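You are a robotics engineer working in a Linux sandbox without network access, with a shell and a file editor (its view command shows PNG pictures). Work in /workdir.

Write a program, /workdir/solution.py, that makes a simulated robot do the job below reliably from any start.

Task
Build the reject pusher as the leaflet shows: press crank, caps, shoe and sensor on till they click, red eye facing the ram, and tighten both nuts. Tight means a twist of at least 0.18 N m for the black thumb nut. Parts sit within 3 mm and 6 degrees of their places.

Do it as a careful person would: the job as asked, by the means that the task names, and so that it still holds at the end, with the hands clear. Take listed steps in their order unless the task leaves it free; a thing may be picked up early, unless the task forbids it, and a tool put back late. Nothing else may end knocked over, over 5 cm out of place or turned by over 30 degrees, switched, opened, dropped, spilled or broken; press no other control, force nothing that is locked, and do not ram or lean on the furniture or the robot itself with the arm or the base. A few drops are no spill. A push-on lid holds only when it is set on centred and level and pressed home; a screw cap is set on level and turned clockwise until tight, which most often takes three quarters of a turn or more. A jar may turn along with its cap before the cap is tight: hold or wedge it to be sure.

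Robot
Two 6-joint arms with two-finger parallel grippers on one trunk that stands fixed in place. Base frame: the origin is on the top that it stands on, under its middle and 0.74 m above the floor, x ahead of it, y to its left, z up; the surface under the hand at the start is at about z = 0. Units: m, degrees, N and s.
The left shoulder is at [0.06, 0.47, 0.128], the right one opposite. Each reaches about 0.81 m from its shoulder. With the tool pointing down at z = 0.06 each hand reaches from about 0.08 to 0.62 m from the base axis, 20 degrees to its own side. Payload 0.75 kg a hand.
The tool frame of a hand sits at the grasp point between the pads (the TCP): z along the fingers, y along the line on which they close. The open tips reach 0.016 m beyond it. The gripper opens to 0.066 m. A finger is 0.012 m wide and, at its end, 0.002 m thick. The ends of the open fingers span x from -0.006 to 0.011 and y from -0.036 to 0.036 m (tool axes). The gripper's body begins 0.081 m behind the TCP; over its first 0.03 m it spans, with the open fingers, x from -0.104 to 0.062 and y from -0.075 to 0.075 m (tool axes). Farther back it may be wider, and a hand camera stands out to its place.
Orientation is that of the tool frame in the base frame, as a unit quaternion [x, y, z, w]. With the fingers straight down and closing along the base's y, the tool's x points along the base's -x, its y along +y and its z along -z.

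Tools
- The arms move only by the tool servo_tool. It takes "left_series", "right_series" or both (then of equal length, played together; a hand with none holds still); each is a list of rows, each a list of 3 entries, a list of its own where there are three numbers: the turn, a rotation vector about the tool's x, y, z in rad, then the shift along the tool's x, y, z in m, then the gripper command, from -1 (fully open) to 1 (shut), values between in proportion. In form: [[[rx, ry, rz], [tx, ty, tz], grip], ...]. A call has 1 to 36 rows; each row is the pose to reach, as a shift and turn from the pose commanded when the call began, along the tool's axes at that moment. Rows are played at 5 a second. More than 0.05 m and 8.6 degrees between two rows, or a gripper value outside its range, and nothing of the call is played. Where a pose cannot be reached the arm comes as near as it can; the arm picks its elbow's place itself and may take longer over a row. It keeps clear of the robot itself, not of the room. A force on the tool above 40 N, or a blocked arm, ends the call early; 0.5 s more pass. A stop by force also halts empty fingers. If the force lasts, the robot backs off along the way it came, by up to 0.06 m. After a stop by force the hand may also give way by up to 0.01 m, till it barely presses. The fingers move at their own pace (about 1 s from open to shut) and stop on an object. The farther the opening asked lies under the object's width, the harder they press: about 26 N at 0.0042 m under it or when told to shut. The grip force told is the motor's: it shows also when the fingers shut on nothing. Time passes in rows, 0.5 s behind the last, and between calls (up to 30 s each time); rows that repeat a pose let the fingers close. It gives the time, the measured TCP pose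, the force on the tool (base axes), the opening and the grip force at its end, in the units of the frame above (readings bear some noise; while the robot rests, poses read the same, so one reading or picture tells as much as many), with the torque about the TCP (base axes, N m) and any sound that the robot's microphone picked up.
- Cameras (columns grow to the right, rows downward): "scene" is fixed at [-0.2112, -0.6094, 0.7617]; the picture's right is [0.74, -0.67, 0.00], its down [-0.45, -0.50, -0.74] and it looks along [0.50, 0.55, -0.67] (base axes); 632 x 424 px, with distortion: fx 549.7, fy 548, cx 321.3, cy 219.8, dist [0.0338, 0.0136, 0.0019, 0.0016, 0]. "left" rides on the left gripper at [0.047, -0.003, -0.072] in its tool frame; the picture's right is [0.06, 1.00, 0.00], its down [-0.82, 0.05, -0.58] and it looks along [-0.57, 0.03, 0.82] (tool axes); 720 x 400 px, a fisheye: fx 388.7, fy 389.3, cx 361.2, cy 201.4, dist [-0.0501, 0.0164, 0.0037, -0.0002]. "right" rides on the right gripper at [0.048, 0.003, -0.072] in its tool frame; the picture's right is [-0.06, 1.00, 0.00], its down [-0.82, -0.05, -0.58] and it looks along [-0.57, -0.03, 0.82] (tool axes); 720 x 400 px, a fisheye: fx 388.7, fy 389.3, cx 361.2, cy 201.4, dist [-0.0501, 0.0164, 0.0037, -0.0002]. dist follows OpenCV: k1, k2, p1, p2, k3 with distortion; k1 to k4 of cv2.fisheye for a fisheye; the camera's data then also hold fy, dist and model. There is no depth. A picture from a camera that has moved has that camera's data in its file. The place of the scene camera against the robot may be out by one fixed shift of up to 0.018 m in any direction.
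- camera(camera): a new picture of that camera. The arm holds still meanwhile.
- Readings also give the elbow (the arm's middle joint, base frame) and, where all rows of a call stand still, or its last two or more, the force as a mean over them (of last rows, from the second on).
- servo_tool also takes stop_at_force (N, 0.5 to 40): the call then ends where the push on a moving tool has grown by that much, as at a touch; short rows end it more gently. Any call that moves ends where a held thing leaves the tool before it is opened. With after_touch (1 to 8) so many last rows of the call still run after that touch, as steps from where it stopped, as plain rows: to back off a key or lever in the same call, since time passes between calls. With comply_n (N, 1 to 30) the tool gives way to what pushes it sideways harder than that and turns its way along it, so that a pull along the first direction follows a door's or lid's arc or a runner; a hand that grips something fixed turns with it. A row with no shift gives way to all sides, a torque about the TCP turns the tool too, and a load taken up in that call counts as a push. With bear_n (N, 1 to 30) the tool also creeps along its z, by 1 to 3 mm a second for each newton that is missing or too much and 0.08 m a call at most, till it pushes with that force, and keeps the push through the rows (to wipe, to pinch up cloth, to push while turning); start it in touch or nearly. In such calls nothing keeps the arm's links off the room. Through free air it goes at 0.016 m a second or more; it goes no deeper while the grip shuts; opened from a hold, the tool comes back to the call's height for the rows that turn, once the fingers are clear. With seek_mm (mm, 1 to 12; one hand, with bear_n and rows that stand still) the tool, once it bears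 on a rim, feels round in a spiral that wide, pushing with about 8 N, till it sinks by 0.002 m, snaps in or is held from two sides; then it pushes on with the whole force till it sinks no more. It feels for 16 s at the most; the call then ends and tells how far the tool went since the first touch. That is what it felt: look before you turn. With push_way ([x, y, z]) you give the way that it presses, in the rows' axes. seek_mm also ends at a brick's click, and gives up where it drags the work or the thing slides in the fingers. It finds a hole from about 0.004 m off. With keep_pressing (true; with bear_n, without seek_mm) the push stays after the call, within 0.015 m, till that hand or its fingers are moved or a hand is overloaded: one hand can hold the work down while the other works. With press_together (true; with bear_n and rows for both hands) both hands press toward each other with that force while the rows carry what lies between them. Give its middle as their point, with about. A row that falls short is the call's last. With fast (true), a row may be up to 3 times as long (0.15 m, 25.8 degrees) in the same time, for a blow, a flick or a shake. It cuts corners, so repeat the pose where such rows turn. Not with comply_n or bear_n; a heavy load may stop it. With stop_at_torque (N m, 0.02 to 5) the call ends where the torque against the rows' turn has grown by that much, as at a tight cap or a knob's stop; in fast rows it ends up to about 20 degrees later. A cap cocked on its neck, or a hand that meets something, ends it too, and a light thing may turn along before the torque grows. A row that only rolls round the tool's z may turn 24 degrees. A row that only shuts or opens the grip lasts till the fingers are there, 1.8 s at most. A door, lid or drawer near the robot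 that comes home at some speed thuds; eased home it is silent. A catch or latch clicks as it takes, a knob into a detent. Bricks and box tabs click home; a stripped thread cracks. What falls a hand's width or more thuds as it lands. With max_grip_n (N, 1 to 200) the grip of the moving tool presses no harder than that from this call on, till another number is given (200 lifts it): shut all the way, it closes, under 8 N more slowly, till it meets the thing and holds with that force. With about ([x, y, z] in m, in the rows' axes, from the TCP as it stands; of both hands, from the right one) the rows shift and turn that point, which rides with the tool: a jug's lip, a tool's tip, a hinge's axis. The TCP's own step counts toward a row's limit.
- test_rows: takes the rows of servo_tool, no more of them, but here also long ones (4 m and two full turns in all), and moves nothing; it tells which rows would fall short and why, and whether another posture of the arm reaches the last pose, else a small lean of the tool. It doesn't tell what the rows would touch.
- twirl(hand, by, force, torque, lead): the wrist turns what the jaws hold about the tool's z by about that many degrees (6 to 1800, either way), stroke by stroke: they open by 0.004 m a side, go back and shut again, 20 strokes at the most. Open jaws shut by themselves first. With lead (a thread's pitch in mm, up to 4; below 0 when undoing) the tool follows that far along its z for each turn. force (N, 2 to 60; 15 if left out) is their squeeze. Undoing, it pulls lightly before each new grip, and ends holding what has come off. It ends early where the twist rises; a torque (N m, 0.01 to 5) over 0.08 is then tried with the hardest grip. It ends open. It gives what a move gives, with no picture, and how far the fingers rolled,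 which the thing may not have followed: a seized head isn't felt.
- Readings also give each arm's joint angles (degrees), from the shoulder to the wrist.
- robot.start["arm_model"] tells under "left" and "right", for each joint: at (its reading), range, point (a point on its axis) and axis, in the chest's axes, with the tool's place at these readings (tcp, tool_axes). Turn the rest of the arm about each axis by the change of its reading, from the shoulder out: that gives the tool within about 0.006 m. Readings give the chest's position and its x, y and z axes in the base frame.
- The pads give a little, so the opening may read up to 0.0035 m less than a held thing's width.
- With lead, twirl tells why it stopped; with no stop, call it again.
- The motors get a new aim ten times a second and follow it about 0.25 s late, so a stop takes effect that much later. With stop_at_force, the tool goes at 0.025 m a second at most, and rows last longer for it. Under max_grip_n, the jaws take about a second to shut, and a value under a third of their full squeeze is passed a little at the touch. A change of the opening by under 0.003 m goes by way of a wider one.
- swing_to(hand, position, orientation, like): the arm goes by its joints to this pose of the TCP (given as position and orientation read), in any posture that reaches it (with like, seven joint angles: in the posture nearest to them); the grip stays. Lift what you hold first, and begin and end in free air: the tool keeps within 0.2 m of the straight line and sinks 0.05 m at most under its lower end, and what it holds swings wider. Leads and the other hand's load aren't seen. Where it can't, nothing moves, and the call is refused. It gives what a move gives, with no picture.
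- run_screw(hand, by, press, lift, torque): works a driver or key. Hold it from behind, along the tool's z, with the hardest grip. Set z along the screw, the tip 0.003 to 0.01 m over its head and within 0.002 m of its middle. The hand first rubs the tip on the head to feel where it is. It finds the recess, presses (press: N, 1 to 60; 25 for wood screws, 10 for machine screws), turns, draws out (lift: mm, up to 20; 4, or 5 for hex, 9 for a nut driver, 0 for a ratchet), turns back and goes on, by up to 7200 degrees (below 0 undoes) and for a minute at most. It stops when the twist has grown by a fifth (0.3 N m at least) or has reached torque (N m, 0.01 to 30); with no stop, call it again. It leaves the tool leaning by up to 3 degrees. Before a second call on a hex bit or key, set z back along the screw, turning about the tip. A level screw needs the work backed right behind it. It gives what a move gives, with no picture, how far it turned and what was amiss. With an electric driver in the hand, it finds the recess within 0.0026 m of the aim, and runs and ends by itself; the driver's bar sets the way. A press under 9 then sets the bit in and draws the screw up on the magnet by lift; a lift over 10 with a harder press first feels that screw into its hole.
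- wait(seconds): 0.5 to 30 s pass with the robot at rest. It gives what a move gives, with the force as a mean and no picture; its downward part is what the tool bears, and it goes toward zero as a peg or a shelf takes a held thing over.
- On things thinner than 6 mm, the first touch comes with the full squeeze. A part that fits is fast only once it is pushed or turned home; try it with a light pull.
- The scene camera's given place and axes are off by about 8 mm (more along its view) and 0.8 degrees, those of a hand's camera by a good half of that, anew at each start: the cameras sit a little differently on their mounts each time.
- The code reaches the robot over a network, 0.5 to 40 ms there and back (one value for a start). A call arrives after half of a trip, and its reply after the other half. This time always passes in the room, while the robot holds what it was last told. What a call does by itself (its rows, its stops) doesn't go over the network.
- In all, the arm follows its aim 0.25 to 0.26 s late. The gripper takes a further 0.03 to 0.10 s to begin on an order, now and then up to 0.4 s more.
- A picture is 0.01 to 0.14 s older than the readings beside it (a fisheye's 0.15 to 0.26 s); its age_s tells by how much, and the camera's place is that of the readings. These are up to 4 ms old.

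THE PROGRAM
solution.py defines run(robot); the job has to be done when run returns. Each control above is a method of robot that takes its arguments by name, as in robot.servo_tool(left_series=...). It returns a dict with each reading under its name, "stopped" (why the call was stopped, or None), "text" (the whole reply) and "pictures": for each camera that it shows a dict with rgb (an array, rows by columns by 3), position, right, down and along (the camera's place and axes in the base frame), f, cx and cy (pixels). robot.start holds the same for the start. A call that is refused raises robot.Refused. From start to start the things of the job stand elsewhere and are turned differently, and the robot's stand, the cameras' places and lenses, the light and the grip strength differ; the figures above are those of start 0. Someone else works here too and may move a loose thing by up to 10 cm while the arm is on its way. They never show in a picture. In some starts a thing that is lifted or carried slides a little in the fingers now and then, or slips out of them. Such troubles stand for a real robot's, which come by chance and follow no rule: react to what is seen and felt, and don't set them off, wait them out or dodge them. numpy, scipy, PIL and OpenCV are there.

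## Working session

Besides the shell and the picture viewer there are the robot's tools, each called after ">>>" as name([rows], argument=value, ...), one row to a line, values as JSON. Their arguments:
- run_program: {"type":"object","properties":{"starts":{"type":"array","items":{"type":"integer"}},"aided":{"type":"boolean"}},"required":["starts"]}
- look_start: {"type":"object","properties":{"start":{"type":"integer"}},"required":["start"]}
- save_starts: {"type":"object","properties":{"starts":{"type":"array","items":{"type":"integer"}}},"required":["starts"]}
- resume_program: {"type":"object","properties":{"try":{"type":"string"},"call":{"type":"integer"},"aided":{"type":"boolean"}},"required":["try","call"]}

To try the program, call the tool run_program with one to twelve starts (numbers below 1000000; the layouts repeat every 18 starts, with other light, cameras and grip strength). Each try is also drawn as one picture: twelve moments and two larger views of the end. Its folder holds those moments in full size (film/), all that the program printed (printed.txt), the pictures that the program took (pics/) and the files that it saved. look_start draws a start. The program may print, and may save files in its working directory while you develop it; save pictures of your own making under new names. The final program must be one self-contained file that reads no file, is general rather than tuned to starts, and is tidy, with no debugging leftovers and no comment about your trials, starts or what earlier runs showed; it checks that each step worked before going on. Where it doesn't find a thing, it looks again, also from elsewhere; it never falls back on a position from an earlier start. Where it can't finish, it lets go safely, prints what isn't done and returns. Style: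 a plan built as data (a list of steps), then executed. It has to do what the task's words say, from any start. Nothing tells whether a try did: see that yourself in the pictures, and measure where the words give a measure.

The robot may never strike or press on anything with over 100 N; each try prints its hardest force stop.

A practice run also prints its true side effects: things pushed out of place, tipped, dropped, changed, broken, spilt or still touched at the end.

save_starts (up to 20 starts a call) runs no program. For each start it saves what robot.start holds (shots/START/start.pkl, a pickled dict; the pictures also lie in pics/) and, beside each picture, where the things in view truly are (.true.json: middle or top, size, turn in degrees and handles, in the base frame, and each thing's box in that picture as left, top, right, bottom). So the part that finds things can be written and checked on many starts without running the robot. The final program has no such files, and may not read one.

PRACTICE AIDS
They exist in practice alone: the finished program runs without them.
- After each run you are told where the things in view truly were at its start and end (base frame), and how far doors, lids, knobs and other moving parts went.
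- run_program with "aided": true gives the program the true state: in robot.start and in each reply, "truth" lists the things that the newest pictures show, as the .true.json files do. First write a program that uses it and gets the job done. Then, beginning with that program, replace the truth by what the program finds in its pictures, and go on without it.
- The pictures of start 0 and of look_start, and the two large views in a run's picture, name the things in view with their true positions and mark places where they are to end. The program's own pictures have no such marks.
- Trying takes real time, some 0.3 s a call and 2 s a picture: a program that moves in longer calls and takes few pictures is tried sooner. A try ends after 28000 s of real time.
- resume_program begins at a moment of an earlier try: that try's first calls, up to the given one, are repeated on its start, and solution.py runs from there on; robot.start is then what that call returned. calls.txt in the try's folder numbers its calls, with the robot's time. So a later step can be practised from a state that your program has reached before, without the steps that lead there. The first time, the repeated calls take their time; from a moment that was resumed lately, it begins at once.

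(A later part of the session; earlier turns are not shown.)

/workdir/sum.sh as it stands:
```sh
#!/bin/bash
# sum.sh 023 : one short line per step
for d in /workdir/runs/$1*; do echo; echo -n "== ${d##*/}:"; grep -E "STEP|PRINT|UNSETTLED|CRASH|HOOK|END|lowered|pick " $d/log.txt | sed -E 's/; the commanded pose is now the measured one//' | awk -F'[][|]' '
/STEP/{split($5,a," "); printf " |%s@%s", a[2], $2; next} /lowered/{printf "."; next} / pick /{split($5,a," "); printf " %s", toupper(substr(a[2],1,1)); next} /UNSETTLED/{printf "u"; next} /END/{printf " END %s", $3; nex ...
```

>>> run_program(starts=[1,3,4,5,6,9,12,15], aided=true)

```text
start 1: the program ran to its end; ended at 1392 s after 761 calls; force stops 0; side effects: none; picture: runs/023_start1/film.png
truly, at the start (base frame, m): pusher base with its motor middle [0.226, -0.003, 0.034], turned -87.0 degrees; green ram middle [0.118, 0.27, 0.023], turned 128.0 degrees; purple link middle [0.277, 0.243, 0.019], turned -98.0 degrees; white bridge middle [0.352, 0.022, 0.005], turned 143.0 degrees; pink crank disc middle [0.364, 0.269, 0.014], turned -120.0 degrees; yellow pin cap middle [0.175, -0.19, 0.015], turned 40.0 degrees; yellow pin cap middle [0.267, -0.414, 0.007], turned 20.0 degrees; black thumb nut middle [0.317, -0.414, 0.012], turned 5.0 degrees; black thumb nut middle [0.371, -0.215, 0.008], turned 83.0 degrees; pink pusher shoe middle [0.188, -0.367, 0.018], turned 134.0 degrees; blue sensor middle [0.229, 0.341, 0.024], turned -61.0 degrees; left parts board of the reject pusher middle [0.243, 0.295, 0.008], turned -98.0 degrees; leaflet middle [0.539, -0.084, 0.133], turned -97.0 degrees; right parts board of the reject pusher middle [0.252, -0.29, 0.004], turned -94.0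 degrees
truly, at the end (base frame, m): pusher base with its motor middle [0.224, -0.003, 0.034], turned -88.0 degrees; green ram middle [0.226, -0.062, 0.046], turned -87.0 degrees; purple link middle [0.231, 0.032, 0.052], turned -100.0 degrees; white bridge middle [0.226, -0.065, 0.053], turned -86.0 degrees; pink crank disc middle [0.221, 0.072, 0.05], turned -88.0 degrees; yellow pin cap middle [0.239, 0.072, 0.063], turned 161.0 degrees; yellow pin cap middle [0.224, -0.007, 0.063], turned 29.0 degrees; black thumb nut middle [0.196, -0.067, 0.066], turned -70.0 degrees; black thumb nut middle [0.257, -0.064, 0.066], turned 130.0 degrees; pink pusher shoe middle [0.188, -0.367, 0.018], turned 134.0 degrees; blue sensor middle [0.264, 0.018, 0.034], turned -87.0 degrees; right parts board of the reject pusher middle [0.252, -0.29, 0.004], turned -94.0 degrees; left parts board of the reject pusher middle [0.243, 0.296, 0.008], turned -98.0 degrees; leaflet middle [0.539, -0.084, 0.133], turned -97.0 degrees

start 3: the program ran to its end; ended at 1381 s after 628 calls; force stops 0; side effects: none; picture: runs/023_start3/film.png
truly, at the start (base frame, m): pusher base with its motor middle [0.213, -0.016, 0.034], turned -90.0 degrees; green ram middle [0.085, 0.202, 0.024], turned -169.0 degrees; purple link middle [0.235, 0.222, 0.019], turned -98.0 degrees; white bridge middle [0.413, -0.346, 0.005], turned -142.0 degrees; pink crank disc middle [0.176, 0.333, 0.022], turned -86.0 degrees; yellow pin cap middle [0.074, -0.316, 0.007], turned 95.0 degrees; yellow pin cap middle [0.163, -0.343, 0.015], turned 83.0 degrees; black thumb nut middle [0.307, -0.188, 0.011], turned 156.0 degrees; black thumb nut middle [0.079, -0.269, 0.008],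 turned 114.0 degrees; pink pusher shoe middle [0.219, -0.21, 0.018], turned 50.0 degrees; blue sensor middle [0.199, 0.204, 0.024], turned -107.0 degrees; leaflet middle [0.479, 0.066, 0.133], turned -78.0 degrees; left parts board of the reject pusher middle [0.202, 0.275, 0.008], turned -98.0 degrees; right parts board of the reject pusher middle [0.223, -0.301, 0.004], turned -90.0 degrees
truly, at the end (base frame, m): pusher base with its motor middle [0.213, -0.016, 0.034], turned -90.0 degrees; green ram middle [0.213, -0.074, 0.046], turned -90.0 degrees; purple link middle [0.235, 0.222, 0.019], turned -98.0 degrees; white bridge middle [0.213, -0.079, 0.054], turned -90.0 degrees; pink crank disc middle [0.213, 0.059, 0.05], turned -90.0 degrees; yellow pin cap middle [0.074, -0.316, 0.007], turned 95.0 degrees; yellow pin cap middle [0.163, -0.343, 0.015], turned 83.0 degrees; black thumb nut middle [0.307, -0.188, 0.011], turned 156.0 degrees; black thumb nut middle [0.079, -0.269, 0.008], turned 114.0 degrees; pink pusher shoe middle [0.219, -0.21, 0.018], turned 50.0 degrees; blue sensor middle [0.254, 0.004, 0.034], turned -90.0 degrees; right parts board of the reject pusher middle [0.223, -0.301, 0.004], turned -90.0 degrees; left parts board of the reject pusher middle [0.202, 0.275, 0.008], turned -98.0 degrees; leaflet middle [0.479, 0.066, 0.133], turned -78.0 degrees

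start 4: the program ran to its end; ended at 1451 s after 802 calls; force stops 0; side effects: none; picture: runs/023_start4/film.png
truly, at the start (base frame, m): pusher base with its motor middle [0.232, -0.021, 0.034], turned -94.0 degrees; green ram middle [0.372, 0.266, 0.018], turned -43.0 degrees; purple link middle [0.253, 0.216, 0.019], turned -90.0 degrees; white bridge middle [0.149, -0.229, 0.013], turned -152.0 degrees; pink crank disc middle [0.257, 0.434, 0.014], turned -107.0 degrees; yellow pin cap middle [0.286, -0.459, 0.007], turned -33.0 degrees; yellow pin cap middle [0.024, -0.216, 0.007], turned 120.0 degrees; black thumb nut middle [0.106, -0.001, 0.008], turned -117.0 degrees; black thumb nut middle [0.387, -0.389, 0.008], turned -100.0 degrees; pink pusher shoe middle [-0.006, -0.149, 0.01], turned -178.0 degrees; blue sensor middle [0.196, 0.293, 0.024], turned 94.0 degrees; leaflet middle [0.474, -0.086, 0.133], turned -108.0 degrees; left parts board of the reject pusher middle [0.213, 0.264, 0.008], turned -90.0 degrees; right parts board of the reject pusher middle [0.207, -0.288, 0.004], turned -89.0 degrees
truly, at the end (base frame, m): pusher base with its motor middle [0.233, -0.022, 0.034], turned -93.0 degrees; green ram middle [0.23, -0.081, 0.046], turned -93.0 degrees; purple link middle [0.244, 0.012, 0.052], turned -106.0 degrees; white bridge middle [0.229, -0.085, 0.053], turned 87.0 degrees; pink crank disc middle [0.237, 0.052, 0.05], turned -93.0 degrees; yellow pin cap middle [0.233, -0.026, 0.063], turned 30.0 degrees; yellow pin cap middle [0.255, 0.051, 0.063], turned -103.0 degrees; black thumb nut middle [0.261, -0.086, 0.066], turned -53.0 degrees; black thumb nut middle [0.199, -0.083, 0.066], turned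 -72.0 degrees; pink pusher shoe middle [0.227, -0.142, 0.058], turned -93.0 degrees; blue sensor middle [0.275, -0.005, 0.034], turned -93.0 degrees; right parts board of the reject pusher middle [0.207, -0.288, 0.004], turned -89.0 degrees; left parts board of the reject pusher middle [0.213, 0.264, 0.008], turned -90.0 degrees; leaflet middle [0.474, -0.086, 0.133], turned -108.0 degrees

start 5: the program ran to its end; ended at 1552 s after 924 calls; force stops 0; side effects: none; picture: runs/023_start5/film.png
truly, at the start (base frame, m): pusher base with its motor middle [0.281, 0.029, 0.034], turned -82.0 degrees; green ram middle [0.313, 0.432, 0.025], turned 64.0 degrees; purple link middle [0.309, 0.269, 0.019], turned -93.0 degrees; white bridge middle [0.126, -0.112, 0.005], turned 26.0 degrees; pink crank disc middle [0.071, 0.308, 0.014], turned -77.0 degrees; yellow pin cap middle [0.401, -0.145, 0.009], turned 161.0 degrees; yellow pin cap middle [0.362, -0.329, 0.007], turned -167.0 degrees; black thumb nut middle [0.468, -0.236, 0.008], turned -42.0 degrees; black thumb nut middle [0.053, -0.206, 0.008], turned -74.0 degrees; pink pusher shoe middle [0.215, -0.208, 0.018], turned -166.0 degrees; blue sensor middle [0.143, 0.145, 0.016], turned 1.0 degrees; leaflet middle [0.522, 0.045, 0.133], turned -90.0 degrees; left parts board of the reject pusher middle [0.272, 0.32, 0.008], turned -93.0 degrees; right parts board of the reject pusher middle [0.263, -0.246, 0.004], turned -90.0 degrees
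truly, at the end (base frame, m): pusher base with its motor middle [0.27, 0.049, 0.034], turned -86.0 degrees; green ram middle [0.274, -0.009, 0.046], turned -86.0 degrees; purple link middle [0.277, 0.085, 0.052], turned -99.0 degrees; white bridge middle [0.274, -0.012, 0.053], turned -87.0 degrees; pink crank disc middle [0.265, 0.124, 0.05], turned -86.0 degrees; yellow pin cap middle [0.283, 0.125, 0.063], turned 48.0 degrees; yellow pin cap middle [0.27, 0.046, 0.063], turned -113.0 degrees; black thumb nut middle [0.305, -0.011, 0.066], turned 116.0 degrees; black thumb nut middle [0.243, -0.015, 0.066], turned -155.0 degrees; pink pusher shoe middle [0.278, -0.07, 0.058], turned -86.0 degrees; blue sensor middle [0.31, 0.072, 0.034], turned -86.0 degrees; left parts board of the reject pusher middle [0.272, 0.32, 0.008], turned -93.0 degrees; right parts board of the reject pusher middle [0.263, -0.246, 0.004], turned -90.0 degrees; leaflet middle [0.522, 0.045, 0.133], turned -90.0 degrees

start 6: the program ran to its end; ended at 1770 s after 990 calls; force stops 0; side effects: none; picture: runs/023_start6/film.png
truly, at the start (base frame, m): pusher base with its motor middle [0.303, 0.038, 0.034], turned -90.0 degrees; green ram middle [0.375, 0.401, 0.023], turned -119.0 degrees; purple link middle [0.303, 0.266, 0.019], turned -90.0 degrees; white bridge middle [0.294, -0.205, 0.013], turned -8.0 degrees; pink crank disc middle [0.264, 0.465, 0.014], turned -116.0 degrees; yellow pin cap middle [0.326, -0.329, 0.015], turned 179.0 degrees; yellow pin cap middle [0.22, -0.401, 0.007], turned -20.0 degrees; black thumb nut middle [0.259, -0.34, 0.016], turned -149.0 degrees; black thumb nut middle [0.17, -0.011, 0.008], turned 53.0 degrees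; pink pusher shoe middle [0.393, -0.236, 0.01], turned 144.0 degrees; blue sensor middle [0.378, 0.223, 0.01], turned -12.0 degrees; leaflet middle [0.55, 0.038, 0.133], turned -80.0 degrees; right parts board of the reject pusher middle [0.249, -0.239, 0.004], turned -82.0 degrees; left parts board of the reject pusher middle [0.263, 0.314, 0.008], turned -90.0 degrees
truly, at the end (base frame, m): pusher base with its motor middle [0.289, 0.036, 0.034], turned -96.0 degrees; green ram middle [0.284, -0.022, 0.046], turned -96.0 degrees; purple link middle [0.302, 0.071, 0.052], turned -108.0 degrees; white bridge middle [0.282, -0.026, 0.053], turned -94.0 degrees; pink crank disc middle [0.297, 0.11, 0.05], turned -95.0 degrees; yellow pin cap middle [0.315, 0.109, 0.063], turned -51.0 degrees; yellow pin cap middle [0.289, 0.033, 0.063], turned -92.0 degrees; black thumb nut middle [0.252, -0.023, 0.066], turned -168.0 degrees; black thumb nut middle [0.314, -0.029, 0.066], turned 59.0 degrees; pink pusher shoe middle [0.278, -0.082, 0.058], turned -96.0 degrees; blue sensor middle [0.332, 0.051, 0.034], turned -96.0 degrees; left parts board of the reject pusher middle [0.263, 0.314, 0.008], turned -90.0 degrees; right parts board of the reject pusher middle [0.248, -0.24, 0.004], turned -83.0 degrees; leaflet middle [0.55, 0.038, 0.133], turned -80.0 degrees

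start 9: the program ran to its end; ended at 1646 s after 913 calls; force stops 0; side effects: none; picture: runs/023_start9/film.png
truly, at the start (base frame, m): pusher base with its motor middle [0.236, 0.034, 0.034], turned 34.0 degrees; green ram middle [0.133, 0.303, 0.023], turned 160.0 degrees; purple link middle [0.303, 0.266, 0.019], turned -90.0 degrees; white bridge middle [0.171, -0.338, 0.012], turned 2.0 degrees; pink crank disc middle [0.436, 0.3, 0.014], turned -84.0 degrees; yellow pin cap middle [0.252, -0.348, 0.009], turned 171.0 degrees; yellow pin cap middle [0.298, -0.387, 0.007], turned -128.0 degrees; black thumb nut middle [0.437, -0.305, 0.008], turned -49.0 degrees; black thumb nut middle [0.224, -0.411, 0.008], turned 8.0 degrees; pink pusher shoe middle [0.141, -0.208, 0.014], turned 141.0 degrees; blue sensor middle [0.179, 0.392, 0.024], turned -113.0 degrees; left parts board of the reject pusher middle [0.263, 0.314, 0.008], turned -90.0 degrees; right parts board of the reject pusher middle [0.25, -0.231, 0.004], turned -96.0 degrees; leaflet middle [0.54, -0.043, 0.133], turned -79.0 degrees
truly, at the end (base frame, m): pusher base with its motor middle [0.22, 0.025, 0.034], turned 34.0 degrees; green ram middle [0.267, 0.058, 0.046], turned 35.0 degrees; purple link middle [0.185, 0.012, 0.052], turned 21.0 degrees; white bridge middle [0.27, 0.061, 0.053], turned -147.0 degrees; pink crank disc middle [0.158, -0.017, 0.05], turned 35.0 degrees; yellow pin cap middle [0.148, -0.003, 0.063], turned -158.0 degrees; yellow pin cap middle [0.222, 0.027, 0.063], turned -67.0 degrees; black thumb nut middle [0.253, 0.086, 0.066], turned -31.0 degrees; black thumb nut middle [0.289, 0.035, 0.066], turned -179.0 degrees; pink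 pusher shoe middle [0.318, 0.093, 0.058], turned 34.0 degrees; blue sensor middle [0.18, 0.048, 0.034], turned 35.0 degrees; left parts board of the reject pusher middle [0.263, 0.314, 0.008], turned -90.0 degrees; right parts board of the reject pusher middle [0.25, -0.231, 0.004], turned -96.0 degrees; leaflet middle [0.54, -0.043, 0.133], turned -79.0 degrees
truly, parts that move: spares box lid flap turns from 90 (shut) to 0 (open) degrees: -0 at the start, -0 to -0 on the way, -0 at the end

start 12: the program ran to its end; ended at 1166 s after 516 calls; force stops 0; side effects: none; picture: runs/023_start12/film.png
truly, at the start (base frame, m): pusher base with its motor middle [0.224, 0.031, 0.034], turned 28.0 degrees; green ram middle [0.326, 0.489, 0.018], turned 5.0 degrees; purple link middle [0.303, 0.266, 0.019], turned -90.0 degrees; white bridge middle [0.17, -0.375, 0.005], turned -88.0 degrees; pink crank disc middle [0.172, 0.311, 0.021], turned 83.0 degrees; yellow pin cap middle [0.174, -0.119, 0.007], turned 68.0 degrees; yellow pin cap middle [0.192, -0.316, 0.015], turned -55.0 degrees; black thumb nut middle [0.242, -0.236, 0.016], turned -63.0 degrees; black thumb nut middle [0.134, -0.285, 0.008], turned 79.0 degrees; pink pusher shoe middle [0.345, -0.181, 0.018], turned 172.0 degrees; blue sensor middle [0.393, 0.367, 0.016], turned 88.0 degrees; right parts board of the reject pusher middle [0.263, -0.246, 0.004], turned -90.0 degrees; leaflet middle [0.547, 0.104, 0.133], turned -105.0 degrees; left parts board of the reject pusher middle [0.263, 0.314, 0.008], turned -90.0 degrees
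truly, at the end (base frame, m): pusher base with its motor middle [0.224, 0.031, 0.034], turned 28.0 degrees; green ram middle [0.275, 0.059, 0.046], turned 28.0 degrees; purple link middle [0.303, 0.266, 0.019], turned -90.0 degrees; white bridge middle [0.17, -0.375, 0.005], turned -88.0 degrees; pink crank disc middle [0.158, -0.004, 0.05], turned 28.0 degrees; yellow pin cap middle [0.174, -0.119, 0.007], turned 68.0 degrees; yellow pin cap middle [0.192, -0.316, 0.015], turned -55.0 degrees; black thumb nut middle [0.242, -0.236, 0.016], turned -63.0 degrees; black thumb nut middle [0.134, -0.285, 0.008], turned 79.0 degrees; pink pusher shoe middle [0.345, -0.181, 0.018], turned 172.0 degrees; blue sensor middle [0.187, 0.058, 0.034], turned 28.0 degrees; left parts board of the reject pusher middle [0.263, 0.314, 0.008], turned -90.0 degrees; right parts board of the reject pusher middle [0.263, -0.246, 0.004], turned -90.0 degrees; leaflet middle [0.547, 0.104, 0.133], turned -105.0 degrees

start 15: the program ran to its end; ended at 1955 s after 1175 calls; force stops 0; side effects: none; picture: runs/023_start15/film.png
truly, at the start (base frame, m): pusher base with its motor middle [0.263, -0.016, 0.034], turned -90.0 degrees; green ram middle [0.164, 0.14, 0.016], turned -2.0 degrees; purple link middle [0.304, 0.225, 0.019], turned -90.0 degrees; white bridge middle [0.31, -0.213, 0.013], turned 71.0 degrees; pink crank disc middle [0.024, 0.192, 0.014], turned -140.0 degrees; yellow pin cap middle [0.404, -0.366, 0.007], turned -131.0 degrees; yellow pin cap middle [0.166, -0.235, 0.01], turned -86.0 degrees; black thumb nut middle [0.302, -0.467, 0.008], turned 98.0 degrees; black thumb nut middle [0.058, -0.263, 0.008], turned 46.0 degrees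; pink pusher shoe middle [0.231, -0.443, 0.01], turned 122.0 degrees; blue sensor middle [0.07, 0.264, 0.016], turned 3.0 degrees; left parts board of the reject pusher middle [0.263, 0.272, 0.008], turned -90.0 degrees; leaflet middle [0.524, -0.086, 0.133], turned -98.0 degrees; right parts board of the reject pusher middle [0.257, -0.305, 0.004], turned -93.0 degrees
truly, at the end (base frame, m): pusher base with its motor middle [0.216, 0.013, 0.034], turned -73.0 degrees; green ram middle [0.234, -0.043, 0.046], turned -73.0 degrees; purple link middle [0.214, 0.049, 0.052], turned -86.0 degrees; white bridge middle [0.234, -0.046, 0.053], turned 107.0 degrees; pink crank disc middle [0.195, 0.084, 0.05], turned -73.0 degrees; yellow pin cap middle [0.217, 0.009, 0.063], turned -57.0 degrees; yellow pin cap middle [0.212, 0.089, 0.063], turned -146.0 degrees; black thumb nut middle [0.205, -0.056, 0.066], turned 131.0 degrees; black thumb nut middle [0.264, -0.038, 0.066], turned 33.0 degrees; pink pusher shoe middle [0.252, -0.101, 0.058], turned -73.0 degrees; blue sensor middle [0.25, 0.044, 0.034], turned -73.0 degrees; right parts board of the reject pusher middle [0.257, -0.305, 0.004], turned -93.0 degrees; left parts board of the reject pusher middle [0.263, 0.272, 0.008], turned -90.0 degrees; leaflet middle [0.524, -0.086, 0.133], turned -98.0 degrees
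```

```bash
cd /workdir; ./sum.sh 023
```

```text
== 023_start1: |survey@0 |sensor@70 L. |crank@106 L. |ram@137 L. |bridge@192 R. |first@237 R. |second@347 R. R. R... |link@550 L. |crank@601 R. |ram@640 R. |shoe@681 R
      !![695 p162] PRINT shoe: the right arm fell short  R
      !![716 p167] PRINT shoe: the right arm fell short  R
      !![735 p172] PRINT shoe: the right arm fell short  R
      !![755 p177] PRINT shoe: the right arm fell short 
      !![761 p177] PRINT Not done: shoe  END 1392s
== 023_start12: |survey@0 |sensor@70 L. |crank@101
      !![108 p44] PRINT crank: no hand can get at it  L. |ram@219 L. |bridge@275
      !![281 p101] PRINT bridge: it is not where it was seen 
      !![353 p133] PRINT bridge: it was not found 
      !![432 p168] PRINT bridge: it is not where it was seen 
      !![510 p203] PRINT bridge: it is not where it was seen 
      !![516 p203] PRINT Not done: bridge, first nut, second nut, link, crank cap, ram cap, shoe  END 1166s
== 023_start15: |survey@0 |sensor@71 L. |crank@107 L. |ram@143 R. R. |bridge@223 R.. |first@273 R
      !![282 p84] PRINT first nut: it has moved 
      !![295 p87] PRINT first nut: it is not where it was seen  R. R...
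      !![455 p138] PRINT first nut: stopped in row 2 (right hand): the held thing left the tool  |second@690 R.
      !![728 p157] PRINT second nut: the base is not where it was seen  |link@1004 L. |crank@1053 R. |ram@1096 R. |shoe@1134 R. END 1955s
== 023_start3: |survey@0 |sensor@70 L. |crank@106 L. |ram@144 L
      !![161 p58] PRINT ram: stopped in row 7 (left hand): the held thing left the tool  L. |bridge@289 R..
      !![339 p114] PRINT bridge: it does not sit right  R. |first@381
      !![387 p127] PRINT first nut: it is not where it was seen 
      !![466 p162] PRINT first nut: it is not where it was seen 
      !![545 p197] PRINT first nut: it is not where it was seen 
      !![623 p232] PRINT first nut: it is not where it was seen 
      !![628 p232] PRINT Not done: first nut, second nut, link, crank cap, ram cap, shoe  END 1381s
== 023_start4: |survey@0 |sensor@71 L. |crank@107 L. |ram@146 L
      !![154 p55] PRINT ram: it has moved 
      !![166 p58] PRINT ram: it is not where it was seen  L. |bridge@297 R. |first@339 R... |second@480 R. |link@612 L. |crank@669 R. |ram@708 R. |shoe@752 R.. END 1451s
== 023_start5: |survey@0 |sensor@70 L. |crank@114 L. |ram@151 L. |bridge@216 R. |first@259 R. |second@377 R.
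      !![416 p100] PRINT second nut: the base is not where it was seen  |link@702 L. |crank@765 R. L. |ram@832 R. |shoe@874 R.. END 1552s
== 023_start6: |survey@0 |sensor@70 L. L. L. |crank@157 L. |ram@202 L. |bridge@253 R. |first@295 R.
      !![331 p97] PRINT first nut: the base is not where it was seen  |second@617 R. |link@725 L. |crank@776 R
      !![785 p170] PRINT crank cap: it has moved 
      !![797 p173] PRINT crank cap: it is not where it was seen  R. |ram@913 R. |shoe@954 R. END 1770s
== 023_start9: |survey@0 |sensor@70 L. |crank@110 L. |ram@145 L. |bridge@194 R. |first@234 R. L.... |second@400 R. L...
      !![504 p123] PRINT second nut: the base is not where it was seen  |link@688 L. |crank@736 Ru
      !![758 p177] PRINT crank cap: the fingers did not get round it  R. R. |ram@832 R. |shoe@869 R. END 1646s
```

```bash
cd /workdir && ls && wc -l src/*.py
```

```text
__pycache__
base_poses.pkl
comp.py
dbg.py
dev.py
dev0.py
devlib.py
dims.py
drift.py
ed.py
exp1.py
exp2.py
exp3.py
exp4.py
exp5.py
exp6.py
held.py
idt.py
kin0.py
lg.sh
lib0.py
m_base.py
m_fing.py
m_kin.py
m_parts.py
m_parts2.py
mk.sh
mo.py
mont.py
mv.py
pics
rec.py
rel.py
runs
shots
show_truth.py
sim.py
slidet.py
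solution.py
src
src_v020
start0
stock.py
sum.sh
surv.py
t.py
t2.py
truthlib.py
v
   99 src/10_head.py
  130 src/20_shapes.py
   94 src/30_models.py
   84 src/35_parts.py
  270 src/40_view.py
  155 src/45_find.py
  231 src/50_arm.py
  212 src/60_plan.py
  194 src/70_bench.py
  238 src/80_work.py
  113 src/90_plan.py
 1820 total
```

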